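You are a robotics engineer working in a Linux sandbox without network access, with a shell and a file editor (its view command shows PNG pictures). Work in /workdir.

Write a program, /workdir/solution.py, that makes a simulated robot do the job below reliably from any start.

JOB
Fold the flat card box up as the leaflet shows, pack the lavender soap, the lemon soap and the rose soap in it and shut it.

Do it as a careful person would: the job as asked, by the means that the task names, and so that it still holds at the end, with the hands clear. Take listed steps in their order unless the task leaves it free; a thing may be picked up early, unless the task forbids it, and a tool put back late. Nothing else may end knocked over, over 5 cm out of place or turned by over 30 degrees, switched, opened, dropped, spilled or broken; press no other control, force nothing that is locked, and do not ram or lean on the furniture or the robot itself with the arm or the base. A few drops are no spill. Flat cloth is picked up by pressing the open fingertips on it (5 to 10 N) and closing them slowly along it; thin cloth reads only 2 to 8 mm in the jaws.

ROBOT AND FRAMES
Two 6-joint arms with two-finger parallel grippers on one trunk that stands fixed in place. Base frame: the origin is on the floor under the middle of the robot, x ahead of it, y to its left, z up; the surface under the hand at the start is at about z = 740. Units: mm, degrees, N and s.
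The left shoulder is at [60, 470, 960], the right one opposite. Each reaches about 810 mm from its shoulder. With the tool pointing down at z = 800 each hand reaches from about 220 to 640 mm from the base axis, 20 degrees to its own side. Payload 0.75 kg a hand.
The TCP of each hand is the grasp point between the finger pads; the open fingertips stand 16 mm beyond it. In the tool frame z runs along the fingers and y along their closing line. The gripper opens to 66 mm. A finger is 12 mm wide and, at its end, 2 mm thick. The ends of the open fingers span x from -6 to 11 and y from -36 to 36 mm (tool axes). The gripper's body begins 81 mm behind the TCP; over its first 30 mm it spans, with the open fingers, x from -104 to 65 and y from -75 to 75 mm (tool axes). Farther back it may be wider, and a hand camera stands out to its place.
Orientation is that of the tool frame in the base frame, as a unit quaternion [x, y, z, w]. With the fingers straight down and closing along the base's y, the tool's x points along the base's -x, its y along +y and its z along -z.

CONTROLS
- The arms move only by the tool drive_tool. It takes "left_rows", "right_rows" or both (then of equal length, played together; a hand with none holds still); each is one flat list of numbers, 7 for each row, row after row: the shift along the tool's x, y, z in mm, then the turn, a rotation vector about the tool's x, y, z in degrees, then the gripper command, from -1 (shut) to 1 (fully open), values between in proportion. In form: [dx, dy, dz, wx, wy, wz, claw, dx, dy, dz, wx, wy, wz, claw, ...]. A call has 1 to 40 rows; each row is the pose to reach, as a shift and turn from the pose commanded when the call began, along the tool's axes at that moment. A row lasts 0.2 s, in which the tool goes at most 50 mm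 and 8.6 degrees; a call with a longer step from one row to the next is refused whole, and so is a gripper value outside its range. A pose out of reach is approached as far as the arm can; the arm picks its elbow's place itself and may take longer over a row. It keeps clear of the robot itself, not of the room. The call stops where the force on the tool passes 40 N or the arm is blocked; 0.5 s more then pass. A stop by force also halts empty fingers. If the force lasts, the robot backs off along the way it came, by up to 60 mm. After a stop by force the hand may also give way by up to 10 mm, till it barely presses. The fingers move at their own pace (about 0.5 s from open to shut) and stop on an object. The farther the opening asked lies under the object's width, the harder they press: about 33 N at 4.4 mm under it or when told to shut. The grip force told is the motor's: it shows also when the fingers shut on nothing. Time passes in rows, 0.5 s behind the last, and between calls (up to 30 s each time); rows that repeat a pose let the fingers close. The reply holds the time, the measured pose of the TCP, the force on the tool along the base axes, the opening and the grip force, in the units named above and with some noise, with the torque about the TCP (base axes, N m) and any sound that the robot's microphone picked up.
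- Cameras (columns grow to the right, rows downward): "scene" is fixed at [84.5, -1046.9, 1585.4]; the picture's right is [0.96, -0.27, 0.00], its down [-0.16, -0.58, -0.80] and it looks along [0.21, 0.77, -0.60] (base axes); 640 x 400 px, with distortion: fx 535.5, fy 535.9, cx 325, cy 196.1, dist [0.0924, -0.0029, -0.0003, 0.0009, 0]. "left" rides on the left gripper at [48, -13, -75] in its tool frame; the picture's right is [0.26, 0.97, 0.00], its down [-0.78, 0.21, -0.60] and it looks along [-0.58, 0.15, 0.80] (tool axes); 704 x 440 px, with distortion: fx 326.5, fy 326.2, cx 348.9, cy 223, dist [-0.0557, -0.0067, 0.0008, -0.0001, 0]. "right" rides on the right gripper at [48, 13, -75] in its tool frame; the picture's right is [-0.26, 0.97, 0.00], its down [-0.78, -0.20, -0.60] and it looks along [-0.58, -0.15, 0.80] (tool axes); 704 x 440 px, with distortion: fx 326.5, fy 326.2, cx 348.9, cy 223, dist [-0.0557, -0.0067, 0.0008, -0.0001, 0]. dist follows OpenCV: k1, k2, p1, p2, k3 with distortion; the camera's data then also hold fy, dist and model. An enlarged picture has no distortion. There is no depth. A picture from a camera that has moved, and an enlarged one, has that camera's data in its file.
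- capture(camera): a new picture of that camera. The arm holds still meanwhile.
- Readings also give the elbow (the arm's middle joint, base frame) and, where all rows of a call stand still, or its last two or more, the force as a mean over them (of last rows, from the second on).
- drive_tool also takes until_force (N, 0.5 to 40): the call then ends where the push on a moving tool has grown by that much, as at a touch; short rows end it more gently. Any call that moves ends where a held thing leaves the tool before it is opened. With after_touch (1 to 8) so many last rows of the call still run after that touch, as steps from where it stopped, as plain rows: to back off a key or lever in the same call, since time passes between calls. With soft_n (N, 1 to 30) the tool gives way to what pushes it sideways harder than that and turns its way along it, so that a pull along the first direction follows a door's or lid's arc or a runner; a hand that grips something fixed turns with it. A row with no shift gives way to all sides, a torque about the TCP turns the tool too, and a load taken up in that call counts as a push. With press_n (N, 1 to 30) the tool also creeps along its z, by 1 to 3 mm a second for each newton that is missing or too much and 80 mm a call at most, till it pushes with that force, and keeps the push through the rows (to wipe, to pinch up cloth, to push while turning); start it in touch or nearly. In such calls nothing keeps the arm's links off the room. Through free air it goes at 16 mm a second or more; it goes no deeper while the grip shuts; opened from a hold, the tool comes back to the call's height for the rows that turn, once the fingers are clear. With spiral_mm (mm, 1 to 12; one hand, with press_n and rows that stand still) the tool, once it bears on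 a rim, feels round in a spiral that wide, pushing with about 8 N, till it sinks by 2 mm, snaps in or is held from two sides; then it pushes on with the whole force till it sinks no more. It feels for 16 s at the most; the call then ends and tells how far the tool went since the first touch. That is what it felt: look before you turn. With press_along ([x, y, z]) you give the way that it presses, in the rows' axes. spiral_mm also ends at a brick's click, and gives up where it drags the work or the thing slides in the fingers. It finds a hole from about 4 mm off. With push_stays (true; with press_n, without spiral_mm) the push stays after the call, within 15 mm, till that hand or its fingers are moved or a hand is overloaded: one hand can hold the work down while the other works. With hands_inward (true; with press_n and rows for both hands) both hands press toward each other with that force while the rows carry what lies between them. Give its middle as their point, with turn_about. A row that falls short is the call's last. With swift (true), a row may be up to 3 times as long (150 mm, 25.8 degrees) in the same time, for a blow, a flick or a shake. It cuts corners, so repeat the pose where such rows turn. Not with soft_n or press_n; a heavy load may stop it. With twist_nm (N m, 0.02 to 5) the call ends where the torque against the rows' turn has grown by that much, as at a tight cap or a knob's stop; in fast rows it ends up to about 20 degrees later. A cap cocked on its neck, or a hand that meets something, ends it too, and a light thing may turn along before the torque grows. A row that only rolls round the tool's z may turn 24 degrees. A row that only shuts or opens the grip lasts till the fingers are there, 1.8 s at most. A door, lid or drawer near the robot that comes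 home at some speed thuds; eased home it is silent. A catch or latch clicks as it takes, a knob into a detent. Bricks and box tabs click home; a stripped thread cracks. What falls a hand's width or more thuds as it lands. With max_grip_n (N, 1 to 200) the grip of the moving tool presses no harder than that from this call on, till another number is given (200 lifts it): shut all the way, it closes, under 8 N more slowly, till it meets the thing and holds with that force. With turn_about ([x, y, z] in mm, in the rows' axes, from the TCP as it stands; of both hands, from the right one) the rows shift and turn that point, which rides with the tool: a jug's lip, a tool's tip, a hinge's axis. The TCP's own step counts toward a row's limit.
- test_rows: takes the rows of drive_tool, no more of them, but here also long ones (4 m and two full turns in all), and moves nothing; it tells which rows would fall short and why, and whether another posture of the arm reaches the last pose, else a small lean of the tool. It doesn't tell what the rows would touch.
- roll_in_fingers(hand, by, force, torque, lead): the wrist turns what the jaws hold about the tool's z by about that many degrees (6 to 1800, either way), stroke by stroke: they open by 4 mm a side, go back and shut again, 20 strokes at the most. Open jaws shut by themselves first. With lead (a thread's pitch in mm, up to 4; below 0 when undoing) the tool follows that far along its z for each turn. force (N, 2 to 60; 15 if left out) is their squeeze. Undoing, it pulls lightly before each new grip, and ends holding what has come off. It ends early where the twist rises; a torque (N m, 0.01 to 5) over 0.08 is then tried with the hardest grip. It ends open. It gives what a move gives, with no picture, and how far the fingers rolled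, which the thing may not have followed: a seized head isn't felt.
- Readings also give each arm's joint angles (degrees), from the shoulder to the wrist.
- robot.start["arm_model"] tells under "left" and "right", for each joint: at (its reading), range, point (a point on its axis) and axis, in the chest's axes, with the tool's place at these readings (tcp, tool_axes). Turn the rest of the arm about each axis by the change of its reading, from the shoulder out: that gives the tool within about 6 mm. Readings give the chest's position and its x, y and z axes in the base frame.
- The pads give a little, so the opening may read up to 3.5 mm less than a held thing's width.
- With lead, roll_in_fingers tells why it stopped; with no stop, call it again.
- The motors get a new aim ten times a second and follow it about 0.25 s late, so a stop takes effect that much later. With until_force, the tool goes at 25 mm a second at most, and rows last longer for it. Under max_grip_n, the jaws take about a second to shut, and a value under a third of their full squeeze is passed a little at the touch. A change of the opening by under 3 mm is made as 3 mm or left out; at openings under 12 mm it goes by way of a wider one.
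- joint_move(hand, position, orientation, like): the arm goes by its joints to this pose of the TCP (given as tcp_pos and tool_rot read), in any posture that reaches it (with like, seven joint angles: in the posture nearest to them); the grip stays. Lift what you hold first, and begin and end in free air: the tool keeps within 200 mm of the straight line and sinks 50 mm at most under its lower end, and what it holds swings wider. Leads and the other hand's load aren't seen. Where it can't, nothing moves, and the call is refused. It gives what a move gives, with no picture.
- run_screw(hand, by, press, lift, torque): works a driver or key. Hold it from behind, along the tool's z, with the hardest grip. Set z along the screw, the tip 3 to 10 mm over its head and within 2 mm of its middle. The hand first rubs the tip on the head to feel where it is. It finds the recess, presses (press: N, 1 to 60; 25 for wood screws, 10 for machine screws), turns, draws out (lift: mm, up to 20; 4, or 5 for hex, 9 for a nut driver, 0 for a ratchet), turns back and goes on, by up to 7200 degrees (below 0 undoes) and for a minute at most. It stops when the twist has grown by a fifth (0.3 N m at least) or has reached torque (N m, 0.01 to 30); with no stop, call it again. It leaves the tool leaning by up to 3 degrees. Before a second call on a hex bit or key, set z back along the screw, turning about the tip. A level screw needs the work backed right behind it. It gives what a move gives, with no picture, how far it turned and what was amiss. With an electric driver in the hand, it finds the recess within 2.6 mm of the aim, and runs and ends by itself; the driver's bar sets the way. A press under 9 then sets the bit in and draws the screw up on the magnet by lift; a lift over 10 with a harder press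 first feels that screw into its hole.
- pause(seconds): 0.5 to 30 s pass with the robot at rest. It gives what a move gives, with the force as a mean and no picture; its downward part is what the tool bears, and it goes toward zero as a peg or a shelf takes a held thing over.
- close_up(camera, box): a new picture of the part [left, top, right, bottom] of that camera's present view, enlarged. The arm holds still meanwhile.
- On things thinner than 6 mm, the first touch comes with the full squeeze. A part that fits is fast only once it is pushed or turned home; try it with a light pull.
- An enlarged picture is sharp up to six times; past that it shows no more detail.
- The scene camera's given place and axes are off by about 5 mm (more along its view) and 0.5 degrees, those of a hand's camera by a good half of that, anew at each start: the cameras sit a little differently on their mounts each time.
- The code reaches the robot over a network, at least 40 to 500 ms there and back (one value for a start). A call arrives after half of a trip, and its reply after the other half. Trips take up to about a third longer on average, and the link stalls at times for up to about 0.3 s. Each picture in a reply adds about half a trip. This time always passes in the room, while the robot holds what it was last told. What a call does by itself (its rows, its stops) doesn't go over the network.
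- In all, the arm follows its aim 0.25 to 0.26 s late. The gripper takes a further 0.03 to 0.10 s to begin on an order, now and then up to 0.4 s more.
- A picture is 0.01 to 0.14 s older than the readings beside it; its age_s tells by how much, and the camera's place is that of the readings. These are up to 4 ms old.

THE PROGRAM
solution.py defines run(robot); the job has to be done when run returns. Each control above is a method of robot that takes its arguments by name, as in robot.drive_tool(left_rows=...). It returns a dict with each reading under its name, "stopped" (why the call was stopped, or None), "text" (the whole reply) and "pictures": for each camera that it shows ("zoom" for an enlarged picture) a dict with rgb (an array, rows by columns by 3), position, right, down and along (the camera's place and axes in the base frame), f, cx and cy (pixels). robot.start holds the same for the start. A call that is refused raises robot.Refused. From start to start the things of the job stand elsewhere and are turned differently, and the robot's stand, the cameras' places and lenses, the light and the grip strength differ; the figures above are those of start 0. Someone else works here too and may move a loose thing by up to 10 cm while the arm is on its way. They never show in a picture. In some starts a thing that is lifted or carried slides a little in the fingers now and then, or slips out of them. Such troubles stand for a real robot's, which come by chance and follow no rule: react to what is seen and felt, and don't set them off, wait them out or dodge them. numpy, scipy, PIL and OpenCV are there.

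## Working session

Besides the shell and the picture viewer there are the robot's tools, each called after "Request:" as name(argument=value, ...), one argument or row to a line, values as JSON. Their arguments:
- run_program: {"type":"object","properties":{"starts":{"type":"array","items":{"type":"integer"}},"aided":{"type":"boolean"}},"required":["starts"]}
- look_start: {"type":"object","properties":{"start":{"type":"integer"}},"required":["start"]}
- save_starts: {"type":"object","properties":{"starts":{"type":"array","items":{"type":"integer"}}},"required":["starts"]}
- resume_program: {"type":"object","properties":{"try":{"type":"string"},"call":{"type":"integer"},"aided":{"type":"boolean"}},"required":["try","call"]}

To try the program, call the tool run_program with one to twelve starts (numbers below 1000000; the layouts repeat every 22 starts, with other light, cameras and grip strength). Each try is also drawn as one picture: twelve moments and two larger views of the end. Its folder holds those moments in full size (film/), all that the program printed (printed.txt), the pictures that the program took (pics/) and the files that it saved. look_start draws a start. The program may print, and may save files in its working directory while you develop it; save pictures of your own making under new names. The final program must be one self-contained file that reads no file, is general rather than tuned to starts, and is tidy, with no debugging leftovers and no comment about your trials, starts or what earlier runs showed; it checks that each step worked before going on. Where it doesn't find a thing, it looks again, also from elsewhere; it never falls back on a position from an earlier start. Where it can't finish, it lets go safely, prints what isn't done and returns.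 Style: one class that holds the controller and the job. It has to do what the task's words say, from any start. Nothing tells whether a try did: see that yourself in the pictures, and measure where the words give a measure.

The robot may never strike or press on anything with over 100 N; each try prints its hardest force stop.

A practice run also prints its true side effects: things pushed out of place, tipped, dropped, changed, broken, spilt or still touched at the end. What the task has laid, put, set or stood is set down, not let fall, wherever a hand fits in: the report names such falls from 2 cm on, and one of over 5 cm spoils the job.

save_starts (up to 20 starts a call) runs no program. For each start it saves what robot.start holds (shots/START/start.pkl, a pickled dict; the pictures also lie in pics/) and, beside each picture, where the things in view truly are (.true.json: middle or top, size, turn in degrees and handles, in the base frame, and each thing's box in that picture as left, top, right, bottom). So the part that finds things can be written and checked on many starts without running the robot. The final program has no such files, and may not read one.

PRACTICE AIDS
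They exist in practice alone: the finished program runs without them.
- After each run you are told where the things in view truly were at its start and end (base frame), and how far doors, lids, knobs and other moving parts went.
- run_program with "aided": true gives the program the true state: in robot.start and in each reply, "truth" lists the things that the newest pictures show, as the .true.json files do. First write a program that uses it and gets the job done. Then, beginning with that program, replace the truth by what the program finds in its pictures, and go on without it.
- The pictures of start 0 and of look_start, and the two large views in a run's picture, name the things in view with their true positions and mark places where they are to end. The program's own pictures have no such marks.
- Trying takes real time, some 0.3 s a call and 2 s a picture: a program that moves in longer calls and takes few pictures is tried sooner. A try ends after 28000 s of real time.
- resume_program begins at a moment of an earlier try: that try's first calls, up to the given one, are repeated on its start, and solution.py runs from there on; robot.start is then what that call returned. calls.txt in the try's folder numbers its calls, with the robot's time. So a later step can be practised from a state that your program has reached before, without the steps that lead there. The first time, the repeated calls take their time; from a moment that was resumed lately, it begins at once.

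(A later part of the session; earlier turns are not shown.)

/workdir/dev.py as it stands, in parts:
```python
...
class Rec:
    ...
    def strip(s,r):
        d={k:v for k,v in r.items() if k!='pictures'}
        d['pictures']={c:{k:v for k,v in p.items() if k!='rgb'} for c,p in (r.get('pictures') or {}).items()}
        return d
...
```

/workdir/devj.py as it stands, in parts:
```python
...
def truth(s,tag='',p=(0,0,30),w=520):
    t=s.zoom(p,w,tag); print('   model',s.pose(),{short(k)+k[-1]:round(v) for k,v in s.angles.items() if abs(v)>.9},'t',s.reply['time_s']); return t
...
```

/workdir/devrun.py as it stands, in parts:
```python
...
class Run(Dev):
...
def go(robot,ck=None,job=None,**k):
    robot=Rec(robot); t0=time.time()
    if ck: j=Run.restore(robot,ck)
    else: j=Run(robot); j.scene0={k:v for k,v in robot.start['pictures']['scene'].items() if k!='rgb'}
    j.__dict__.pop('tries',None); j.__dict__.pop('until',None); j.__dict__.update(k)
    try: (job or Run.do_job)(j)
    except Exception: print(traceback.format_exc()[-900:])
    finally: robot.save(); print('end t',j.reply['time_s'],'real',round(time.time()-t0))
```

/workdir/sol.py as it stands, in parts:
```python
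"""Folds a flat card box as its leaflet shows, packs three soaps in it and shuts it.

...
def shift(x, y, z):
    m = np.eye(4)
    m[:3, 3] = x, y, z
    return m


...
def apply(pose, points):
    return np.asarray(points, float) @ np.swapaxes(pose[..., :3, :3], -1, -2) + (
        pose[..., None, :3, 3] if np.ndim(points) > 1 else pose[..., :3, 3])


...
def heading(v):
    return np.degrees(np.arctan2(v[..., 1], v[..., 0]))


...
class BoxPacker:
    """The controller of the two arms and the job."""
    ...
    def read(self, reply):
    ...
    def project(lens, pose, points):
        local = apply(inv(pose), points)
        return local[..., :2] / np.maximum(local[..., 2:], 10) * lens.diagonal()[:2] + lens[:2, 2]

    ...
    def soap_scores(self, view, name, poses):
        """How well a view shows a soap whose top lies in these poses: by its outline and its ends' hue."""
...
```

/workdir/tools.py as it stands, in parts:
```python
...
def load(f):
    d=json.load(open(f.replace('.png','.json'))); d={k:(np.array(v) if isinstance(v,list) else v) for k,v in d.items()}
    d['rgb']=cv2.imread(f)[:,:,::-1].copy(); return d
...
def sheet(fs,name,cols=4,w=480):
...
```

```bash
cd /workdir; cat > lg.sh <<'E'
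#!/bin/bash
# lg.sh run [from-step [to-step]]
sed 's/np.int64(\([0-9]*\))/\1/g' /workdir/runs/$1/printed.txt | awk -v a="${2:-0}" -v b="${3:-99}" '/^>> /{s=$2} s>=a&&s<=b' | grep -v '^checkpoint\|^$' | cut -c1-${W:-170}
E
chmod +x lg.sh; ./lg.sh 068_start110 0 13
```

```text
>> 0 find the blank real 0 cpu 1
  cal [0.6 2.3 2.1 1.5 0.6 0.7 0.8 0.9 3.1 1.4 0.8 1.8 1.8 1.5]
  cal [1.  2.2 1.9 1.5 0.5 0.7 1.  1.  3.4 1.  0.8 1.7 1.7 1.1]
 T [330.0, -50.0, 742.0] 0.0 tilt 0 
 M [327.9 -51.4 741.2  -0. ]  t 140.0 call 46
  soaps {'rose': array([390. , 280. , 100.5]), 'lemon': array([312.5, 270. ,  94. ]), 'lavender': array([234.7, 262. ,  96. ])} {'left': array([ 0.8, -0.1, -0.2, -2.1,  0
>> 1 raise a side real 221 cpu 10
  ['s+'] m 10 right hold [-38. -64.   3.] tilt 30 k [119. -80.   2.] q [ 40.  51.  68.   4.  66. -52.] call 46
   fit [156, 155, 155] {} [0.6 0.2 0. ]
 14:-2/-1/22 34:-1/-2/21 54:-1/-2/17 76:1/-2/14 102:2/-1/12 129:0/-1/10 156:11/4/17 156:8/7/18
   fit [165, 165, 165, 165] {'s+': 93} [-0.3 -0.  -0.2]
 T [330.0, -51.0, 741.0] 0.0 tilt 0 s+ 92 be+ -34
 M [328.2 -51.3 741.2  -0.2] s+ 93 fe+ -36 be+ -36 t 200.2 call 71
>> 2 raise a side real 352 cpu 12
carry left [385. -60.] -12.206204908430466
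   fit [268, 268, 268] {} [ 0.9 -1.8 -0.5]
  ['s-'] m 9 left hold [38. 64.  3.] tilt 40 k [-108.   80.    3.] q [ 63.  42.  87.  -6.  48. -35.] call 79
   fit [188, 188, 188] {} [0.7 0.6 0. ]
 14:4/2/13 34:-1/1/14 54:-10/-1/8 76:-3/-2/9 102:0/-2/6 129:0/-2/15 156:9/4/30 156:4/6/23
   fit [178, 178, 178, 178] {'s-': 93} [-0.1  2.2 -0. ]
 T [388.0, -61.0, 741.0] -13.0 tilt 0 s+ 92 s- 92 fe+ -30 fe- -35 be+ -34 be- -37
 M [386.6 -59.4 741.2 -12.7] s+ 93 s- 93 fe+ -36 fe- -36 be+ -36 be- -36 t 299.7 call 104
>> 3 turn in an ear real 563 cpu 29
  ['fe-'] m 10 left hold [  30. -120.    3.] tilt 17 k [-109.  120.   33.] q [53. 58. 49.  7. 86. 24.] call 104
   fit [163, 165, 165] {} [ 1.  -1.8 -0.3]
 T [390.0, -60.0, 741.0] -13.0 tilt 0 s+ 92 s- 92 fe- 90 be+ -34 be- -37 wt 1
 M [387.3 -61.5 741.2 -13. ] s+ 93 s- 93 fe+ -36 fe- 90 be+ -36 be- -36 t 345.6 call 116
>> 4 turn in an ear real 663 cpu 30
  ['be+'] m 10 right hold [  0. 165.   3.] tilt 0 k [ 110. -120.   33.] q [41. 38. 87. -3. 53. 71.] call 116
   fit [286, 286, 286] {} [-0.5  1.2  0.2]
 T [389.0, -60.0, 742.0] -13.0 tilt 0 s+ 92 fe+ -30 fe- 90 be+ 89 be- -37 iw 1
 M [387.1 -60.2 741.2 -12.7] s+ 93 s- 93 fe+ -36 fe- 90 be+ 90 be- -36 t 395.7 call 129
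>> 5 turn in an ear real 772 cpu 32
  ['be-'] m 10 right hold [  1. 164.   3.] tilt 0 k [ -91. -126.   32.] q [ 52.  32. 100.   4.  50.  38.] call 129
   fit [168, 168, 168] {} [ 0.9  0.2 -0.2]
 T [386.0, -59.0, 742.0] -14.0 tilt 0 s+ 92 s- 92 fe+ -30 fe- 90 be+ 89 be- 91
 M [388.  -60.2 741.2 -12.9] s+ 93 s- 93 fe+ -36 fe- 90 be+ 90 be- 90 t 425.4 call 137
>> 6 turn in an ear real 841 cpu 33
carry left [355. -20.] -0.9350073961288778
   fit [204, 204, 204] {} [ 0.6 -3.7 -0.7]
  ['fe+'] m 10 left hold [  -0. -120.    3.] tilt 1 k [110. 120.  33.] q [50. 49. 65. -2. 64. 65.] call 145
   fit [112, 113, 113] {} [ 0.3 -0.   0.1]
 T [357.0, -23.0, 741.0] -2.0 tilt 0 s+ 92 s- 92 fe+ 88 fe- 89 be+ 89 be- 90
 M [355.9 -23.8 741.2  -1.6] s+ 93 s- 93 fe+ 90 fe- 90 be+ 90 be- 90 t 487.7 call 156
>> 7 raise the front wall real 962 cpu 35
  ['fw'] m 10 left hold [ 60. -54.   3.] tilt 13 k [ 75. 177.   2.] q [  38.   41.   87.    6.   48. -147.] call 156
   fit [54, 54, 54] {} [-1.2 -2.3 -0. ]
 4:2/1/15 10:-5/-1/10 10:-4/-2/7 10:-0/-2/15 10:-1/-2/14 10:-1/-2/16 10:-1/-2/16 10:-1/-2/16
   fit [103, 110, 82, 83] {'fw': 54} [ 2.2  3.8 -0.3]
 T [357.0, -23.0, 741.0] -2.0 tilt 0 s+ 92 s- 92 fe+ 88 fe- 89 be+ 89 be- 90 fw 43 wt 21
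 M [357.  -22.3 741.2  -1.9] s+ 93 s- 93 fe+ 90 fe- 90 be+ 90 be- 90 fw 54 wt 2 t 557.2 call 183
>> 8 roll the inner wall over real 1121 cpu 38
  ['fw', 'wt', 'iw'] m 10 left hold [  0. -60.   3.] tilt 11 k [ -0. 120.  73.] q [  54.   44.   79.    0.   57. -128.] call 183
   fit [106, 108, 108] {} [-1.8 -2.2  0.1]
 12:-2/-2/15 13:-1/-2/13 14:-1/-2/13 22:-2/-2/10 45:-2/-2/7
 T [357.0, -24.0, 741.0] -2.0 tilt 0 s+ 91 s- 92 fe+ 90 fe- 90 be+ 89 be- 90 fw 90 wt 70 iw 108
 M [355.1 -24.4 741.2  -1.8] s+ 93 s- 93 fe+ 90 fe- 90 be+ 90 be- 90 fw 90 wt 90 iw 90 t 608.1 call 201
>> 9 click its tabs home real 1231 cpu 39
  [] m 10 left hold [  2. -58.   3.] tilt 11 k [ 0. 93. 14.] q [  54.   43.   80.    0.   56. -128.] call 201
   fit [181, 179, 179] {} [ 0.3 -0.4 -0.1]
  ! 626.8 None {'heard': 'click, click'}
 T [357.0, -24.0, 741.0] -2.0 tilt 0 s+ 91 s- 92 fe+ 90 fe- 90 be+ 89 be- 90 fw 90 wt 81 iw 98
 M [355.3 -24.8 741.2  -1.9] s+ 93 s- 93 fe+ 90 fe- 90 be+ 90 be- 90 fw 90 wt 90 iw 90 t 634.1 call 214
>> 10 raise the back wall real 1301 cpu 40
  ['bw'] m 10 right hold [ 0. 93. 20.] tilt 0 k [   0. -337.   13.] q [46. 13. 82.  6. 79. 47.] call 214
   fit [273, 273, 273] {} [ 0.2 -0.5  0.1]
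 1:-5/-2/7 2:-3/-2/6 2:2/-1/9 2:2/-0/9 2:-1/-1/9 2:0/-1/12 2:1/-0/13 2:-1/-1/15
   fit [173, 173, 171, 172] {'bw': 38} [ 1.1 -3.3 -0.5]
 T [358.0, -27.0, 741.0] -2.0 tilt 0 s+ 91 s- 92 fe+ 90 fe- 90 be- 90 fw 90 wt 82 iw 98 lid 8 flap 1
 M [356.5 -28.7 741.2  -2.3] s+ 93 s- 93 fe+ 90 fe- 90 be+ 90 be- 90 fw 90 wt 90 iw 90 bw 38 lid 5 flap 1 t 704.3 call 237
>> 11 fold a wing of the lid real 1473 cpu 43
  ['bw', 'w+'] m 7 right hold [-2. 97. 20.] tilt 0 k [ 114. -246.  136.] q [ 23.   5. 119.  23.  36.  74.] call 237
   fit [251, 251, 251, 250] {'bw': 36} [-0.4  0.   0.1]
 T [358.0, -27.0, 741.0] -2.0 tilt 0 s+ 91 s- 92 fe+ 90 fe- 90 be+ 89 be- 90 fw 90 wt 82 iw 98 w+ 90 flap -5
 M [356.1 -28.7 741.2  -2.2] s+ 93 s- 93 fe+ 90 fe- 90 be+ 90 be- 90 fw 90 wt 90 iw 90 bw 36 lid 5 w+ 90 flap 1 t 738.3 call 245
>> 12 fold a wing of the lid real 1570 cpu 45
carry left [355. -20.] 9.7938464633805
   fit [244, 246, 246] {} [ 1.  -0.8  0. ]
  ['bw', 'w-'] m 10 right hold [ 0. 93. 20.] tilt 0 k [-114. -250.  131.] q [ 21.   8. 116.  28.  68. 113.] call 253
   fit [262, 262, 262] {} [-0.2 -1.5  0. ]
   fit [176, 176, 176, 176] {'bw': 33} [-0.5  0.8  0.4]
 T [358.0, -20.0, 741.0] 10.0 tilt 0 s+ 91 s- 91 fe+ 90 fe- 90 be+ 89 be- 90 fw 90 wt 82 iw 98 w- 88 flap -5
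 M [355.6 -21.4 741.2  10.3] s+ 93 s- 93 fe+ 90 fe- 90 be+ 90 be- 90 fw 90 wt 90 iw 90 bw 33 lid 5 w+ 90 w- 90 flap 1 t 802.6 call 265
>> 13 fold the flap real 1716 cpu 48
  ['bw', 'flap'] m 10 right hold [ 1. 94. 20.] tilt 0 k [  -0. -298.  154.] q [ 41.  27.  98. -31.  78.  44.] call 265
   fit [440, 440, 440, 440] {'bw': 26} [ 0.6  0.8 -0.2]
 T [358.0, -20.0, 741.0] 10.0 tilt 0 s+ 91 s- 91 fe+ 90 fe- 90 be+ 89 be- 90 fw 90 wt 82 iw 98 w- 88 flap 77
 M [356.1 -20.6 741.2  10. ] s+ 93 s- 93 fe+ 90 fe- 90 be+ 90 be- 90 fw 90 wt 90 iw 90 bw 26 lid 4 w+ 90 w- 90 flap 76 t 833.6 call 273
```

```bash
cd /workdir; ./lg.sh 068_start122 0 14 | grep -v "^ M \|fit \["
```

```text
>> 0 find the blank real 0 cpu 1
  cal [0.9 1.  0.8 2.8 1.9 0.8 1.6 1.8 2.3 1.5 1.6 1.7 2.4 4. ]
  cal [1.6 1.  1.  2.8 2.2 0.7 1.4 1.7 2.5 1.5 1.8 1.8 2.3 3.7]
 T [258.0, -189.0, 742.0] -45.0 tilt 0 
  soaps {'rose': array([570.6,   6.9,  62. ]), 'lavender': array([433.4,  89.2,  61.5]), 'lemon': array([498.9,  42.3,  62. ])} {'left': array([ 1. ,  1. , -1. , -2.9, -1
>> 1 raise a side real 170 cpu 9
  ['s+'] m 10 right hold [-38.   0.   3.] tilt 28 k [119.   0.   2.] q [ 31.  25. 121.  10.  36. -22.] call 45
 14:-2/-2/17 34:-1/-2/11 54:-1/-2/7 76:3/-1/8 102:2/0/4 129:1/0/8 156:9/8/25 156:0/8/16
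 T [258.0, -189.0, 741.0] -45.0 tilt 0 s+ 93 fe+ -40 be+ -40
>> 2 raise a side real 288 cpu 12
carry right [ 355. -180.] -33.878522436695235
  ['s-'] m 10 left hold [19. 64.  3.] tilt 28 k [-119.   80.    2.] q [ 66.  54.  62.  -4.  59. 123.] call 78
 14:9/3/17 34:-3/2/18 54:-10/-0/15 76:-5/-2/14 102:-0/-2/9 129:0/-2/17 156:7/2/32 156:3/3/22
 T [353.0, -173.0, 741.0] -33.0 tilt 0 s+ 93 s- 91 fe+ -39 fe- -31 be+ -40 be- -31
>> 3 turn in an ear real 463 cpu 17
  ['fe+'] m 10 right hold [-60. 165.   3.] tilt 10 k [ 90. 126.  32.] q [37. 49. 67.  4. 71. 47.] call 103
 T [356.0, -173.0, 742.0] -33.0 tilt 0 s+ 92 s- 91 fe+ 87 fe- -31 be+ -39 be- -31
>> 4 turn in an ear real 559 cpu 19
  ['fe-'] m 10 left hold [ -0. -60.   3.] tilt 4 k [-113.  120.   31.] q [63. 55. 53. -5. 57. 15.] call 117
 T [355.0, -172.0, 741.0] -33.0 tilt 0 s+ 92 s- 86 fe+ 87 fe- 86 be+ -39 be- -31
>> 5 turn in an ear real 671 cpu 20
  ['be+'] m 10 right hold [-60. 165.   3.] tilt 0 k [ 108. -120.   34.] q [ 35.  21. 121.  -8.  37.  91.] call 131
 T [355.0, -172.0, 742.0] -33.0 tilt 0 s+ 92 s- 86 fe+ 87 fe- 86 be+ 90 be- -31 iw 1
>> 6 turn in an ear real 761 cpu 21
carry right [ 400. -220.] -33.67301660813472
  ['be-'] m 8 right hold [-60. 165.   3.] tilt 16 k [-113. -120.   31.] q [ 52.  15. 131. -28.  32. -86.] call 153
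 T [395.0, -212.0, 742.0] -33.0 tilt 0 s- 86 fe+ 87 fe- 86 be+ 90 be- 87 wt -1 iw 1
>> 7 raise the front wall real 874 cpu 24
carry right [ 325. -160.] -22.25860707553113
  ['fw'] m 10 left hold [-60. -14.   3.] tilt 21 k [-75. 177.   2.] q [  57.   44.   82.    6.   51. -149.] call 172
 4:4/2/16 10:-12/-2/7 10:-4/-2/7 10:1/-2/15 10:2/-1/17 10:1/-1/17 10:1/-1/19 10:1/-1/20
 T [321.0, -155.0, 741.0] -22.0 tilt 0 s+ 91 s- 86 fe+ 88 fe- 86 be+ 90 be- 87 fw 51 wt 8 iw 1
>> 8 roll the inner wall over real 1058 cpu 29
  ['fw', 'wt', 'iw'] m 10 left hold [  0. -60.   3.] tilt 21 k [  0. 120.  73.] q [  66.   58.   53.  -17.   55. -129.] call 197
 12:-4/-1/20 13:-6/-2/17 14:-3/-2/13 22:-2/-2/17 45:-2/-2/7
 T [322.0, -155.0, 741.0] -22.0 tilt 0 s+ 91 s- 90 fe+ 90 fe- 90 be+ 90 be- 86 fw 90 wt 70 iw 108
>> 9 click its tabs home real 1163 cpu 30
  [] m 10 left hold [  1. -59.   3.] tilt 21 k [ 0. 93. 14.] q [  65.   60.   49.  -12.   60. -133.] call 215
  ! 638.3 None {'heard': 'click, click'}
 T [323.0, -155.0, 741.0] -22.0 tilt 0 s+ 91 s- 90 fe+ 90 fe- 90 be+ 90 be- 86 fw 90 wt 80 iw 99
>> 10 raise the back wall real 1226 cpu 30
carry left [340. -80.] 1.0128357973984308
  ['bw'] m 10 right hold [ 0. 93. 20.] tilt 0 k [   0. -337.   13.] q [41.  5. 94.  6. 77. 39.] call 236
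 1:-4/-2/7 2:-3/-2/7 2:0/-2/6 2:3/-1/10 2:1/-0/10 2:0/-0/12 2:-0/-0/12 2:-0/-0/13
 T [339.0, -83.0, 741.0] 2.0 tilt 0 s+ 90 s- 90 fe+ 90 fe- 90 be+ 90 fw 90 wt 81 iw 99 flap 1
>> 11 fold a wing of the lid real 1407 cpu 34
carry left [340. -80.] 13.118290635257194
  ['bw', 'w-'] m 10 right hold [ 0. 93. 20.] tilt 0 k [-114. -250.  131.] q [ 16.   8. 115.  18.  75. 108.] call 264
 T [338.0, -80.0, 741.0] 14.0 tilt 0 s+ 90 s- 90 fe+ 90 fe- 90 be+ 90 fw 90 wt 81 iw 99
>> 12 fold a wing of the lid real 1556 cpu 38
carry left [ 325. -100.] -10.82029088734918
  ['bw', 'w+'] m 10 right hold [-0. 93. 20.] tilt 0 k [ 114. -252.  130.] q [ 10. -12. 141.  32.  33.  63.] call 284
 T [319.0, -103.0, 741.0] -10.0 tilt 0 s+ 90 s- 90 fe+ 90 fe- 90 be+ 89 be- 86 fw 90 wt 81 iw 99 flap -2
>> 13 fold the flap real 1711 cpu 42
  ['bw', 'flap'] m 8 right hold [ 0. 89. 20.] tilt 0 k [  -0. -296.  156.] q [ 42.   9. 126. -22.  76.  64.] call 296
 T [320.0, -103.0, 741.0] -10.0 tilt 0 s+ 90 s- 90 fe+ 90 fe- 90 be+ 89 be- 86 fw 90 wt 81 iw 99 flap 77
>> 14 pack the soaps real 1765 cpu 43
   see lavender [445.8  86.3 773.8  60.5]
   see lavender [446.2  88.1 773.8  59.5]
   set down left [-35.  -46.    9.5] tilt 25 gap 45.4
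   see lavender [ 281.4 -150.8  765.3   81. ]
   see lavender None
   see lavender [ 283.6 -152.7  765.3   82. ]
Trouble: there is no place for the box where the hands can work on it
 T! [320.0, -102.0, 741.0] -10.0 tilt 0 s+ 90 s- 90 fe- 90 be+ 89 be- 86 wt 81 bw 23 lid 6 w+ 88 w- 91 flap 77
 M! [ 327.9 -104.3  741.8  -11.1] s+ 95 s- 87 fe+ 90 fe- 90 be+ 90 be- 90 fw 90 wt 90 iw 90 bw 24 lid 4 w+ 90 w- 90 flap 76 t 939.4 call 325
  soaps {'lavender': ([278.0, -150.0, 754.0], -99.0, 0), 'lemon': ([507.0, 44.0, 761.0], -122.0, 0), 'rose': ([576.0, 4.0, 761.0], -116.0, 0)}
   see lemon None
   see lemon [515.4  39.7 765.3  56. ]
drag left [-74.6  50.3   0. ] -> [-71.7  50.9   0. ] tilt 12
   see lemon [438.9  90.1 765.3  59. ]
   see lemon [438.7  90.7 765.3  59.5]
   set down left [35.  40.  11.2] tilt 16 gap 46.4
   see lemon [364.8 -70.5 765.3  75.5]
   see rose [590.1   7.2 765.3  63. ]
drag left [-133.7   68.1    0. ] -> [-131.7   72.6    0. ] tilt 42
   see rose [447.6  74.3 773.8  66.5]
carry left [ 385. -120.] -11.138285379941953
   see rose [449.9  71.8 773.8  62.5]
   set down right [ -0.  -40.    9.5] tilt 25 gap 45.1
   see rose [ 375.  -160.5  765.3  166.5]
   see lavender [ 331.7 -168.8  765.3   83.5]
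carry left [325. -80.] 24.47742982859489
   see lavender None
   see lavender [ 316.8 -141.2  765.3  113.5]
 T [320.0, -81.0, 741.0] 25.0 tilt 0 s- 90 be+ 89 be- 86 fw 90 wt 81 iw 98 bw 21 lid 5 w+ 88 w- 91 flap 77
  soaps {'lavender': ([312.0, -143.0, 754.0], -64.0, 0), 'lemon': ([335.0, -27.0, 754.0], -68.0, 0), 'rose': ([342.0, -112.0, 769.0], 26.0, 25)}
```

```bash
cd /workdir; cat tools.py | head -30; ls runs/068_start110 runs/068_start110/pics | head -150 | tr '\n' ' '; ./lg.sh 068_start123 14 14 | head -12
```

```text
import json,cv2,numpy as np,pickle,glob
def load(f):
    d=json.load(open(f.replace('.png','.json'))); d={k:(np.array(v) if isinstance(v,list) else v) for k,v in d.items()}
    d['rgb']=cv2.imread(f)[:,:,::-1].copy(); return d
def proj(c,P):
    q=(np.asarray(P,float)-c['position'])@np.array([c['right'],c['down'],c['along']]).T
    x,y=q[...,0]/q[...,2],q[...,1]/q[...,2]
    if 'dist' in c:
        k1,k2,p1,p2,k3=c['dist']; r=x*x+y*y; g=1+k1*r+k2*r*r+k3*r**3
        x,y=x*g+2*p1*x*y+p2*(r+2*x*x), y*g+p1*(r+2*y*y)+2*p2*x*y
    return np.stack([c['f']*x+c['cx'],c.get('fy',c['f'])*y+c['cy']],-1)
def rect(c,x0,x1,y0,y1,s,z=743):
    # picture: x to the right = -y (base), down = -x
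    Y,X=np.meshgrid(np.arange(y1,y0,-1/s),np.arange(x1,x0,-1/s))
    uv=proj(c,np.stack([X,Y,X*0+z],-1)).astype(np.float32)
    return cv2.remap(c['rgb'],uv[...,0],uv[...,1],cv2.INTER_CUBIC)
def save(n,im): cv2.imwrite(f'/workdir/v/{n}.png',im[:,:,::-1])
def sheet(fs,name,cols=4,w=480):
    ims=[]
    for f in fs:
        m=cv2.imread(f) if isinstance(f,str) else np.ascontiguousarray(f[:,:,::-1])
        m=cv2.resize(m,(w,w*5//8),interpolation=cv2.INTER_AREA)
        if isinstance(f,str): cv2.putText(m,f.split('/')[-1][:-4],(4,16),0,.5,(0,0,255),2)
        ims.append(m)
    while len(ims)%cols: ims.append(ims[0]*0)
    cv2.imwrite(f'/workdir/v/{name}.png',np.vstack([np.hstack(ims[i:i+cols]) for i in range(0,len(ims),cols)]))
runs/068_start110: 1.pkl 10.pkl 11.pkl 12.pkl 13.pkl 14.pkl 2.pkl 3.pkl 4.pkl 5.pkl 6.pkl 7.pkl 8.pkl 9.pkl calls.txt film film.png log.pkl map.png pics printed.txt solution.py  runs/068_start110/pics: 000_left.json 000_left.png 000_right.json 000_right.png 000_scene.json 000_scene.png 001_scene.json 001_scene.png 004_scene.json 004_scene.png 007_right.json 007_right.png 009_right.json 009_right.png 012_right.json 012_right.png 015_right.json 015_right.png 018_right.json 018_right.png 022_right.json 022_right.png 025_right.json 025_right.png 029_left.json 029_left.png 031_left.json 031_left.png 034_left.json 034_left.png 036_left.json 036_left.png 039_left.json 039_left.png 041_left.json 041_left.png 044_left.json 044_left.png 062_zoom.json 062_zoom.png 069_right.json 069_right.png 092_right.json 092_right.png 093_zoom.json 093_zoom.png 103_left.json 103_left.png 109_left.json 109_left.png 131_left.json 131_left.png 132_zoom.json 132_zoom.png 139_left.json 139_left.png 147_zoom.json 147_zoom.png 153_right.json 153_right.png 162_zoom.json 162_zoom.png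 164_right.json 164_right.png 171_zoom.json 171_zoom.png 180_left.json 180_left.png 185_left.json 185_left.png 192_zoom.json 192_zoom.png 200_left.json 200_left.png 221_left.json 221_left.png 222_zoom.json 222_zoom.png 228_left.json 228_left.png 241_zoom.json 241_zoom.png 243_left.json 243_left.png 255_zoom.json 255_zoom.png 263_right.json 263_right.png 279_right.json 279_right.png 280_zoom.json 280_zoom.png 288_right.json 288_right.png 289_zoom.json 289_zoom.png 297_left.json 297_left.png 301_right.json 301_right.png 309_right.json 309_right.png 310_zoom.json 310_zoom.png 318_right.json 318_right.png 319_zoom.json 319_zoom.png 323_left.json 323_left.png 325_left.json 325_left.png 327_left.json 327_left.png 330_left.json 330_left.png 340_right.json 340_right.png 342_scene.json 342_scene.png 344_right.json 344_right.png 347_left.json 347_left.png 349_left.json >> 14 pack the soaps real 1719 cpu 42
   see lavender [557.7 100.9 772.4 122. ]
   see lavender [557.7 101.2 772.4 127.5]
   set down left [-35.  -46.    9.5] tilt 14 gap 45.5
   see lavender None
   see lavender None
   see lavender None
   see lavender None
   see lavender None
   see lavender None
   see lavender None
   see lavender None
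```

```bash
cd /workdir; ls runs/068_start110/pics/*.png | tail -22 | xargs -n1 basename | tr '\n' ' '; tail -5 runs/068_start110/calls.txt; python3 - <<'E'
from tools import *
fs=[f for f in sorted(glob.glob('runs/068_start110/pics/*.png')) if int(f.split('/')[-1][:3])>=320 and 'zoom' not in f][:12]
sheet(fs,'s',4,440)
E
```

```text
323_left.png 325_left.png 327_left.png 330_left.png 340_right.png 342_scene.png 344_right.png 347_left.png 349_left.png 351_left.png 353_scene.png 355_left.png 357_left.png 367_right.png 370_left.png 371_zoom.png 375_right.png 378_left.png 379_zoom.png 382_right.png 385_left.png 386_zoom.png 335 1016.6 s drive_tool
336 1019.1 s drive_tool
337 1019.5 s capture
338 1026.9 s close_up
339 1029.4 s drive_tool
```

View /workdir/v/s.png

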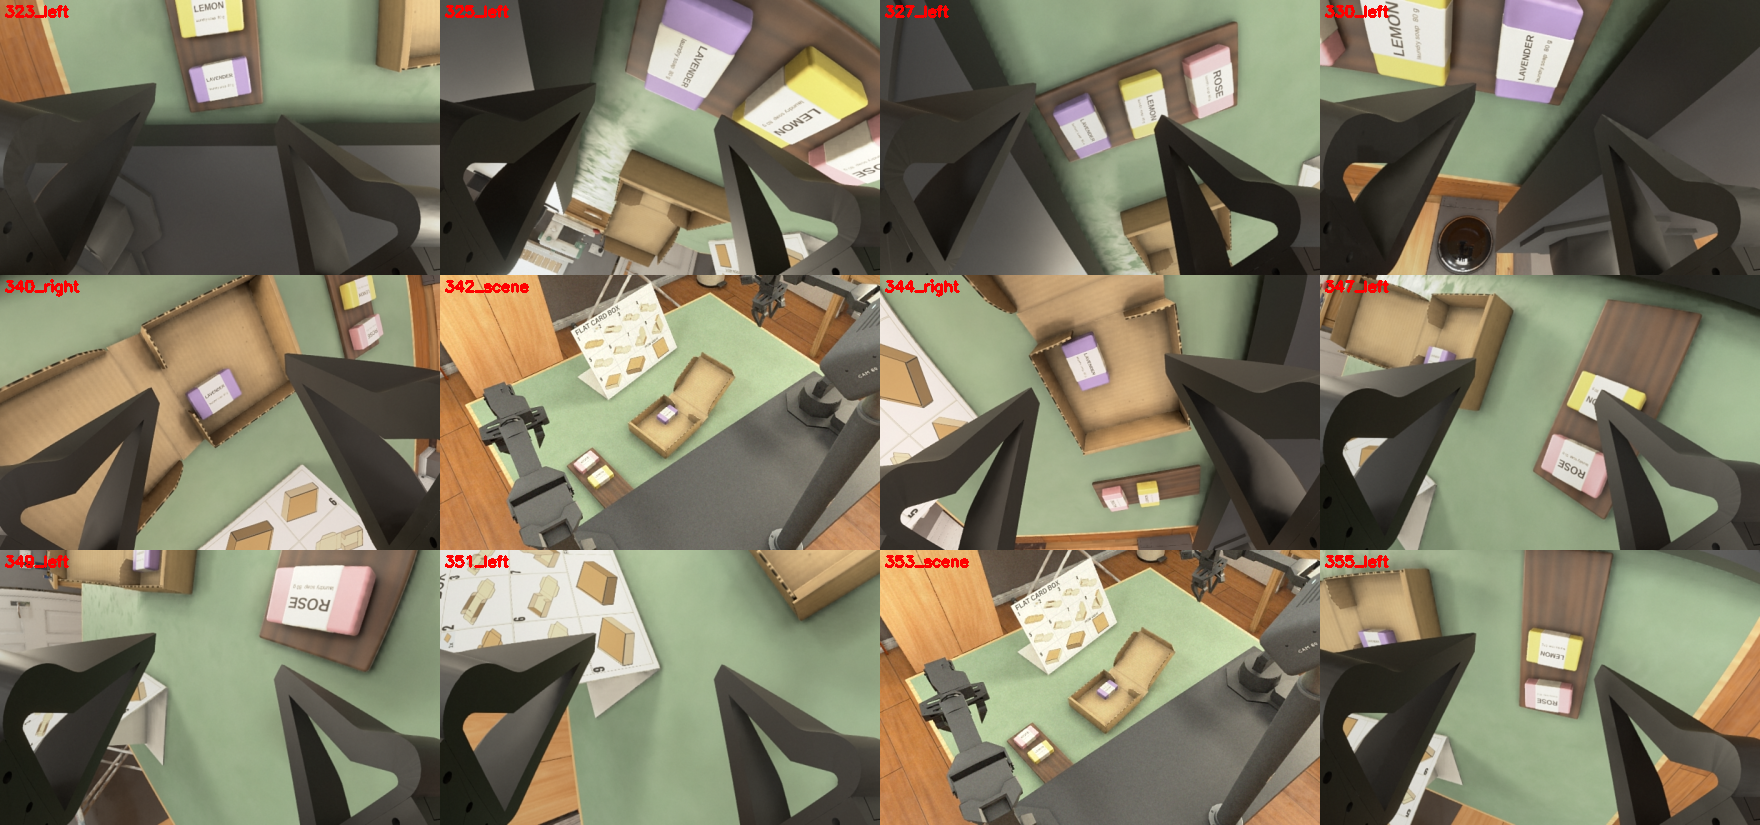

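```bash
cd /workdir; export OMP_NUM_THREADS=1 OPENBLAS_NUM_THREADS=1; cat > ds.py <<'E'
"""Views of a run as the program had them, with the truth."""
from devrun import *
import tools,glob,json
class R0: start={}
def views(run,kinds=('left','right','scene'),first=1):
    log=pickle.load(open(f'/workdir/runs/{run}/log.pkl','rb'))
    cks=sorted((pickle.load(open(f,'rb')) for f in glob.glob(f'/workdir/runs/{run}/[0-9]*.pkl')),key=lambda d:d['calls'])
    files=[f for f in sorted(glob.glob(f'/workdir/runs/{run}/pics/*.png')) if not f.split('/')[-1].startswith('000')]
    k=0; base=cks[0]['calls']-0 if False else 0
    for i,(n,a,r) in enumerate(log):
        if n not in('capture','close_up'): continue
        f=files[k]; k+=1; cam=a['camera']
        if n=='close_up' or cam not in kinds: continue
        past=[c for c in cks if c['calls']<=i]
        if len(past)<first: continue
        j=Run.__new__(Run); j.__dict__.update(pickle.loads(pickle.dumps(past[-1] if past else cks[0])))
        pic=dict(r['pictures'][cam]); pic['rgb']=cv2.imread(f)[:,:,::-1].copy()
        class RB:
            def capture(s,camera): return {'pictures':{cam:pic}}
        j.robot=RB(); v=j.capture(cam)
        t={x['name'].replace('flat card box','').strip():x for x in r.get('truth',[])}
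        yield i,f,cam,j,v,t
def true_soaps(t): return {k.split()[0]:shift(*v['centre'][:2],v['centre'][2]+11)@rz(v['yaw']) for k,v in t.items() if k.endswith(' soap')}
E
cat > /tmp/d.py <<'E'
import sys; sys.path.insert(0,'/workdir')
from ds import *
for i,f,cam,j,v,t in views('068_start110',first=14):
    T=true_soaps(t)
    for n,P in T.items():
        light=np.log(v.rgb+4); 
        def col(pts):
            px=np.round(j.project(v.lens,v.pose,apply(P,pts))).astype(int); return v.rgb[px[:,1].clip(0,len(light)-1),px[:,0].clip(0,light.shape[1]-1)]
        u=j.project(v.lens,v.pose,P[:3,3])
        if not(20<u[0]<v.rgb.shape[1]-20 and 20<u[1]<v.rgb.shape[0]-20): continue
        w=np.sort(col([(x,y,0) for x in(-10,0,10) for y in(-14,-8,8,14)]),0)[6:].mean(0); e=np.median(col([(x,y,0) for x in(-30,-27,27,30) for y in(-12,0,12)]),0)
        tb=np.median(v.rgb[v.table],0); d=np.log(e+4)-np.log(w+4); tint=d[::2]-d[1]
        print(f[-12:-4],n[:4],'z',P[2,3],'white',w.round(),'/table',(w/tb*100).round(),'end',e.round(),'hue %.0f %.2f'%(heading(tint),np.linalg.norm(tint)),'dg %.2f'%d[1],'score %.2f'%j.soap_scores(v,n,np.array([P@shift(x,y,0) for x in range(-6,7,2) for y in range(-6,7,2)])).max())
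E
python3 /tmp/d.py | head -50
```

```text
323_left lave z 772.0 white [238. 237. 231.] /table [158. 140. 170.] end [199. 172. 217.] hue 61 0.29 dg -0.31 score 1.00
325_left lave z 772.0 white [235. 234. 227.] /table [151. 136. 163.] end [197. 171. 209.] hue 60 0.27 dg -0.31 score 0.83
325_left lemo z 772.0 white [244. 242. 236.] /table [157. 141. 169.] end [238. 232. 129.] hue -88 0.54 dg -0.04 score 0.00
327_left lave z 772.0 white [222. 221. 215.] /table [148. 132. 159.] end [187. 163. 200.] hue 60 0.26 dg -0.30 score 0.94
327_left lemo z 772.0 white [232. 231. 224.] /table [154. 138. 166.] end [225. 220. 143.] hue -87 0.39 dg -0.05 score 0.00
327_left rose z 772.0 white [240. 238. 231.] /table [160. 142. 172.] end [232. 210. 209.] hue 15 0.10 dg -0.13 score 0.95
330_left lave z 772.0 white [236. 236. 228.] /table [172. 152. 183.] end [190. 162. 208.] hue 61 0.31 dg -0.37 score 0.82
330_left lemo z 772.0 white [233. 232. 225.] /table [170. 150. 180.] end [227. 222. 172.] hue -86 0.22 dg -0.04 score 0.76
40_right lave z 765.0 white [228. 219. 213.] /table [149. 133. 163.] end [187. 155. 197.] hue 61 0.30 dg -0.34 score 0.82
40_right rose z 772.0 white [229. 220. 214.] /table [150. 133. 163.] end [222. 192. 191.] hue 12 0.11 dg -0.13 score 0.93
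42_scene lave z 765.0 white [245. 242. 228.] /table [136. 121. 148.] end [206. 182. 208.] hue 60 0.21 dg -0.28 score 0.78
42_scene lemo z 772.0 white [252. 251. 235.] /table [140. 126. 152.] end [239. 229. 158.] hue -83 0.30 dg -0.09 score 0.81
42_scene rose z 772.0 white [252. 251. 238.] /table [140. 126. 154.] end [238. 213. 203.] hue 4 0.10 dg -0.16 score 0.82
44_right lave z 765.0 white [237. 229. 222.] /table [148. 132. 162.] end [194. 162. 205.] hue 61 0.30 dg -0.34 score 0.80
44_right lemo z 772.0 white [241. 231. 225.] /table [151. 134. 164.] end [235. 222. 134.] hue -88 0.46 dg -0.04 score 0.94
44_right rose z 772.0 white [245. 236. 229.] /table [154. 136. 168.] end [238. 206. 205.] hue 11 0.10 dg -0.13 score 0.94
347_left lave z 765.0 white [219. 217. 208.] /table [147. 130. 156.] end [170. 149. 180.] hue 62 0.26 dg -0.37 score 0.00
347_left lemo z 772.0 white [224. 221. 213.] /table [150. 132. 160.] end [226. 221. 123.] hue -88 0.54 dg -0.00 score 0.00
347_left rose z 772.0 white [224. 222. 215.] /table [150. 133. 161.] end [221. 187. 186.] hue 9 0.16 dg -0.17 score 0.88
349_left rose z 772.0 white [245. 244. 236.] /table [162. 143. 175.] end [236. 201. 198.] hue 6 0.15 dg -0.19 score 0.99
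53_scene lave z 765.0 white [245. 242. 228.] /table [136. 122. 148.] end [205. 180. 206.] hue 59 0.22 dg -0.29 score 0.79
53_scene lemo z 772.0 white [252. 250. 235.] /table [140. 126. 153.] end [238. 227. 158.] hue -83 0.30 dg -0.10 score 0.82
53_scene rose z 772.0 white [253. 251. 239.] /table [141. 126. 155.] end [238. 216. 205.] hue 1 0.09 dg -0.15 score 0.82
355_left lave z 765.0 white [225. 223. 216.] /table [144. 128. 155.] end [134. 115. 141.] hue 58 0.27 dg -0.64 score 0.00
355_left lemo z 772.0 white [241. 239. 233.] /table [155. 137. 167.] end [234. 229. 142.] hue -88 0.44 dg -0.04 score 0.99
355_left rose z 772.0 white [239. 238. 231.] /table [154. 137. 166.] end [232. 206. 205.] hue 13 0.11 dg -0.14 score 0.96
357_left lemo z 772.0 white [214. 212. 206.] /table [159. 141. 172.] end [211. 206. 115.] hue -88 0.54 dg -0.03 score 0.92
357_left rose z 772.0 white [212. 210. 204.] /table [158. 140. 171.] end [205. 177. 176.] hue 9 0.14 dg -0.17 score 0.76
67_right lave z 765.0 white [255. 255. 251.] /table [146. 135. 167.] end [223. 187. 235.] hue 54 0.29 dg -0.30 score 0.80
67_right lemo z 765.0 white [255. 255. 250.] /table [146. 135. 167.] end [255. 247. 146.] hue -87 0.50 dg -0.03 score 0.82
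67_right rose z 772.0 white [255. 255. 253.] /table [146. 135. 169.] end [253. 229. 227.] hue -4 0.09 dg -0.10 score 0.27
370_left lave z 765.0 white [239. 238. 231.] /table [144. 128. 156.] end [206. 180. 218.] hue 60 0.25 dg -0.27 score 0.95
370_left rose z 772.0 white [247. 246. 239.] /table [149. 133. 162.] end [242. 213. 212.] hue 11 0.12 dg -0.14 score 0.98
75_right lave z 765.0 white [254. 245. 239.] /table [149. 133. 163.] end [212. 177. 223.] hue 61 0.29 dg -0.32 score 0.67
75_right lemo z 765.0 white [255. 246. 240.] /table [150. 134. 163.] end [249. 236. 140.] hue -87 0.48 dg -0.04 score 0.83
75_right rose z 772.0 white [255. 251. 244.] /table [150. 137. 166.] end [253. 222. 219.] hue 9 0.12 dg -0.12 score 0.88
378_left rose z 772.0 white [248. 246. 239.] /table [151. 135. 164.] end [239. 209. 208.] hue 10 0.13 dg -0.16 score 0.98
82_right lave z 765.0 white [243. 234. 228.] /table [153. 136. 167.] end [202. 169. 212.] hue 61 0.28 dg -0.32 score 0.76
82_right lemo z 765.0 white [245. 235. 229.] /table [154. 137. 167.] end [238. 225. 132.] hue -88 0.49 dg -0.05 score 0.81
82_right rose z 772.0 white [250. 240. 233.] /table [157. 140. 171.] end [241. 211. 208.] hue 9 0.09 dg -0.13 score 0.83
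385_left rose z 772.0 white [255. 255. 251.] /table [149. 133. 165.] end [250. 221. 220.] hue 5 0.12 dg -0.14 score 0.98
```

```bash
cd /workdir; export OMP_NUM_THREADS=1 OPENBLAS_NUM_THREADS=1; cat > tips.py <<'E'
"""tips.py run ck a b : tips in the model's box frame for calls a..b"""
from ds import *
import sys
run,ck,a,b=sys.argv[1],sys.argv[2],int(sys.argv[3]),int(sys.argv[4])
log=pickle.load(open(f'/workdir/runs/{run}/log.pkl','rb')); j=Run.__new__(Run); j.__dict__.update(pickle.load(open(f'/workdir/runs/{run}/{ck}.pkl','rb')))
for i in range(a,b+1):
    n,k,r=log[i]
    if 'left_tcp_pos' not in r: print(i,n); continue
    BoxPacker.read(j,r); print(i,r['time_s'],n[:5],*[f"{h[0]}{len(k.get(h+'_rows',[]))//7} {j.tip(h)} g{r[h+'_opening']} F{(np.array(r[h+'_contact_force'])@j.box[:3,:3]).round()}" for h in HANDS])
E
python3 tips.py 068_start111 1 46 66; ./lg.sh 068_start123 1 2; ./lg.sh 068_start116 1 2;  ./lg.sh 068_start124 1 2
```

```text
46 137.7 drive l19 [-58.8  -3.5  29.3] g0.0 F[-8.  3.  4.] r0 [ 220.2 -224.3  301.4] g0.0 F[3. 3. 1.]
47 139.1 drive l2 [-57.7  -3.2   8. ] g0.0 F[-9.  2.  3.] r0 [ 220.2 -224.5  301.4] g0.0 F[1. 4. 1.]
48 141.9 drive l9 [-56.   -3.9   4.9] g0.0 F[ 2.  0. 25.] r0 [ 220.1 -224.5  301.4] g0.0 F[2. 3. 0.]
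49 147.6 drive l0 [-56.2  -4.    4.9] g0.0 F[ 3. -1. 24.] r22 [126.4 -90.3 189.1] g66.0 F[ 0. -0.  1.]
50 capture
51 153.3 drive l0 [-56.2  -4.    4.9] g0.0 F[ 2. -0. 24.] r17 [159.9   2.2  17.7] g40.0 F[-4. -9.  2.]
52 155.1 drive l4 [-56.2  -4.    4.9] g0.0 F[ 2. -1. 24.] r4 [131.7   0.9   6.8] g40.0 F[1. 1. 2.]
53 156.6 drive l2 [-56.1  -3.9   4.9] g0.0 F[ 1. -1. 24.] r2 [129.4  -0.9   2.8] g40.0 F[ 2. -2.  8.]
54 159.2 drive l8 [-56.4  -3.8   5. ] g0.0 F[-11.   1.  25.] r8 [118.4  -0.7   3.1] g41.8 F[12.  2. -4.]
55 162.6 drive l12 [-56.1  -3.8   4.9] g0.0 F[-10.   1.  25.] r12 [85.2 -0.6  6.1] g39.8 F[-3. -7.  5.]
56 165.1 drive l7 [-56.   -4.    4.9] g0.0 F[ 3. -1. 23.] r7 [128.   -0.6   2.9] g40.0 F[ 0. -3. 11.]
57 167.7 drive l8 [-56.2  -3.9   5. ] g0.0 F[-5. -0. 26.] r8 [118.5  -0.1   2.9] g42.0 F[14.  5. -4.]
58 169.5 drive l4 [-56.3  -3.9   5. ] g0.0 F[-11.   2.  24.] r4 [117.3  -0.3  13. ] g42.0 F[14.  7. -8.]
59 171.3 drive l4 [-56.2  -3.8   5. ] g0.0 F[-10.   0.  24.] r4 [74.  -2.8 25. ] g40.0 F[ 1.  3. -5.]
60 173.3 drive l4 [-56.1  -3.9   4.9] g0.0 F[-5.  0. 25.] r4 [76.  -2.4 34.5] g40.0 F[ 1.  8. -5.]
61 174.9 drive l3 [-56.1  -4.    5. ] g0.0 F[-4. -0. 25.] r3 [73.8  0.6 42.8] g40.0 F[ 2. 10. -3.]
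62 176.5 drive l3 [-56.1  -4.    4.9] g0.0 F[-3.  1. 26.] r3 [55.2  0.8 43.2] g40.0 F[ 2. 10. -4.]
63 178.3 drive l3 [-56.   -3.9   4.9] g0.0 F[-1. -0. 25.] r3 [39.3 -1.  32.5] g40.0 F[0. 2. 3.]
64 179.9 drive l3 [-56.1  -4.    5. ] g0.0 F[-5.  1. 25.] r3 [32.1 -2.4 18.2] g40.0 F[0. 2. 2.]
65 181.1 drive l1 [-56.1  -4.    5. ] g0.0 F[-5.  1. 25.] r1 [32.  -2.6 17.9] g40.0 F[1. 2. 2.]
66 187.2 pause l0 [-56.   -4.    4.9] g0.0 F[-3.  0. 25.] r0 [31.5 -3.7 16.8] g40.0 F[ 1. -0.  3.]
>> 1 raise a side real 190 cpu 10
  ['s+'] m 10 right hold [-58.   0.   3.] tilt 24 k [119.   0.   2.] q [ 33.  37.  97.   8.  48. -18.] call 46
   fit [183, 183, 183] {} [-1.4 -1.  -0.1]
 14:-1/-1/17 34:-2/-2/16 54:-0/-2/12 76:4/-0/12 102:0/-0/11 129:-1/-1/7 156:9/5/21 156:4/7/20
   fit [101, 101, 110, 105] {'s+': 95} [ 5.1 -0.5  0.3]
 T [331.0, -127.0, 741.0] -45.0 tilt 0 s+ 92 fe+ -38 be+ -38
 M [ 334.9 -135.4  740.4  -45.2] s+ 95 fe+ -36 be+ -36 t 165.5 call 71
>> 2 raise a side real 304 cpu 13
carry right [ 355. -100.] -33.17311253015558
   fit [152, 156, 156] {} [ 1.  -0.4 -0.3]
  ['s-'] m 9 left hold [19. 64.  3.] tilt 21 k [-119.   80.    2.] q [ 63.  42.  86.  -4.  47. -58.] call 79
   fit [170, 169, 169] {} [0.1 1.3 0.2]
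 14:2/1/15 34:-4/-0/11 54:-2/-1/8 76:-2/-2/8 102:1/-1/3 129:0/-1/14 156:6/3/32 156:2/5/24
   fit [179, 177, 179, 179] {'s-': 92} [-0.7  1.3 -0. ]
 T [353.0, -95.0, 741.0] -33.0 tilt 0 s+ 92 s- 92 fe+ -38 fe- -36 be+ -38 be- -36
 M [356.5 -98.5 740.4 -33.3] s+ 95 s- 92 fe+ -36 fe- -36 be+ -36 be- -36 t 246.4 call 104
>> 1 raise a side real 163 cpu 9
  ['s+'] m 10 right hold [-58.   0.   3.] tilt 31 k [119.   0.   2.] q [ 29.  26. 119.  10.  37. -24.] call 45
   fit [138, 138, 138] {} [ 0.4  0.7 -0. ]
 14:-3/-2/17 34:-2/-2/11 54:-4/-2/7 76:2/-1/9 102:-0/-1/6 129:1/-1/7 156:9/8/23 156:2/8/20
   fit [119, 118, 119, 119] {'s+': 95} [ 2.4 -1.3 -0. ]
 T [268.0, -198.0, 741.0] -45.0 tilt 0 s+ 93 fe+ -40 be+ -40
 M [ 272.7 -203.   742.   -45. ] s+ 95 fe+ -36 be+ -36 t 149.9 call 70
>> 2 raise a side real 274 cpu 12
carry right [ 355. -220.] -33.02082944805914
   fit [192, 187, 192] {} [-3.5  0.8  0.2]
  ['s-'] m 10 left hold [19. 64.  3.] tilt 36 k [-119.   80.    2.] q [ 68.  63.  43.  -4.  69. 126.] call 78
   fit [139, 137, 135] {} [-1.1  4.1 -0.2]
 14:6/2/16 34:-5/1/11 54:-5/-1/18 76:-3/-1/17 102:-1/-2/16 129:-1/-2/21 156:6/1/36 156:3/3/24
   fit [70, 70, 70, 70] {'s-': 93} [-0.3  2.5  0.1]
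 T [351.0, -212.0, 741.0] -33.0 tilt 0 s+ 93 s- 91 fe+ -40 fe- -32 be+ -40 be- -31
 M [ 354.9 -211.1  742.   -32.9] s+ 95 s- 93 fe+ -36 fe- -36 be+ -36 be- -36 t 234.0 call 103
>> 1 raise a side real 201 cpu 10
  ['s+'] m 10 right hold [-58. -64.   3.] tilt 23 k [119. -80.   2.] q [ 40.  52.  66.   4.  67. -52.] call 45
   fit [256, 256, 256] {} [-0.2 -0.3  0. ]
 14:-2/-1/24 34:-1/-2/22 54:-2/-2/17 76:1/-2/15 102:2/-1/12 129:4/-0/10 156:10/4/16 156:7/8/17
   fit [120, 120, 120, 120] {'s+': 88} [ 0.2  0.8 -0.2]
 T [330.0, -50.0, 741.0] 0.0 tilt 0 s+ 87 be+ -17
 M [333.  -49.2 741.   -0.3] s+ 88 fe+ -36 be+ -36 t 177.3 call 70
>> 2 raise a side real 310 cpu 12
carry left [385. -20.] -12.269671374249471
   fit [172, 169, 169] {} [0.6 0.2 0.1]
  ['s-'] m 10 left hold [38. 64.  3.] tilt 28 k [-108.   80.    3.] q [ 61.  36.  98.  -7.  42. -36.] call 78
   fit [180, 180, 180] {} [0.7 0.1 0.1]
 14:1/1/15 34:-5/-1/13 54:-0/-1/10 76:-2/-2/9 102:2/-1/9 129:1/-1/14 156:8/5/32 156:2/6/17
   fit [180, 188, 179, 180] {'s-': 92} [ 0.5 -0.4 -0.4]
 T [384.0, -20.0, 741.0] -12.0 tilt 0 s+ 87 s- 92 fe+ -17 fe- -35 be+ -17 be- -37
 M [386.7 -20.4 741.  -12.4] s+ 88 s- 92 fe+ -36 fe- -36 be+ -36 be- -36 t 273.1 call 105
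```

```bash
cd /workdir; export OMP_NUM_THREADS=1 OPENBLAS_NUM_THREADS=1; for s in 123 116 122 110; do echo $s; python3 tips.py 068_start$s 1 52 60 | sed 's/l[0-9]* \[.*\] r/r/' ; done
```

```text
123
52 130.9 drive r9 [158.3  -0.3  19.4] g40.0 F[-2. -9.  3.]
53 132.4 drive r4 [131.9  -0.8   7.4] g40.0 F[2. 2. 2.]
54 133.4 drive r2 [128.   -2.8   1.7] g40.0 F[2. 3. 7.]
55 135.7 drive r8 [117.3  -1.6   2.2] g41.6 F[14. 11. -5.]
56 138.8 drive r12 [117.1  -2.5   6.4] g41.8 F[10. -6.  4.]
57 140.8 drive r7 [124.4  -1.4   1.6] g40.0 F[ 1.  2. 10.]
58 143.1 drive r8 [116.6  -1.4   2.6] g41.8 F[12.  2. -5.]
59 144.6 drive r4 [114.5  -1.4  14.1] g41.6 F[13.  9. -7.]
60 146.0 drive r4 [106.9  -1.5  28.6] g41.4 F[12.  9. -4.]
116
52 117.2 drive r4 [132.1   1.2   7.4] g40.0 F[1. 1. 3.]
53 118.2 drive r2 [128.2   0.6   2.7] g40.0 F[4. 3. 9.]
54 120.4 drive r8 [120.4   1.    3.7] g41.9 F[14.  4. -7.]
55 123.5 drive r12 [120.    0.4   8.8] g41.9 F[11. -5.  4.]
56 125.5 drive r7 [126.8  -0.1   2.8] g39.7 F[2. 1. 7.]
57 127.7 drive r8 [119.7   0.5   3.6] g41.9 F[13.  6. -4.]
58 129.1 drive r4 [116.4   0.   16.1] g41.9 F[14.  8. -5.]
59 130.5 drive r4 [108.6  -0.   29.7] g41.2 F[ 9. -1. -5.]
60 131.9 drive r4 [96.3  0.4 42.6] g40.9 F[ 5. -0. -5.]
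122
52 135.4 drive r4 [130.3   1.7   6.4] g40.0 F[2. 1. 3.]
53 136.7 drive r2 [127.5   0.2   2.2] g40.0 F[ 3. -1.  9.]
54 139.2 drive r8 [119.    1.    2.7] g41.9 F[13.  6. -7.]
55 142.4 drive r12 [96.9 -3.4  6.5] g39.7 F[-4. -7.  5.]
56 144.7 drive r7 [125.9   0.6   2.5] g40.0 F[ 2. -0.  7.]
57 147.1 drive r8 [118.7   0.8   3. ] g42.2 F[13.  4. -6.]
58 148.8 drive r4 [116.8   0.7  15. ] g41.9 F[15.  7. -6.]
59 150.4 drive r4 [110.1   0.6  29.6] g41.6 F[10. -2. -5.]
60 152.2 drive r4 [98.3  0.6 43.3] g41.0 F[ 5. -3. -2.]
110
52 162.1 drive r22 [159.5 -80.6  17.8] g40.0 F[-13. -10.   3.]
53 163.8 drive r4 [132.2 -80.3   5.3] g40.0 F[12.  9. -5.]
54 165.1 drive r2 [129.6 -81.2   2.5] g40.3 F[11.  7. -2.]
55 167.7 drive r8 [119.7 -81.3   2.6] g42.2 F[14.  3. -3.]
56 171.0 drive r12 [119.3 -81.8   6.8] g42.1 F[ 4. -6.  3.]
57 173.3 drive r7 [126.8 -80.3   2.4] g39.9 F[-3. -3.  8.]
58 175.9 drive r8 [119.  -80.2   2.5] g42.4 F[19.  6. -4.]
59 177.6 drive r4 [116.6 -80.3  15.1] g42.4 F[21.  7. -5.]
60 179.3 drive r4 [109.8 -80.7  28.3] g42.0 F[19.  8. -2.]
```

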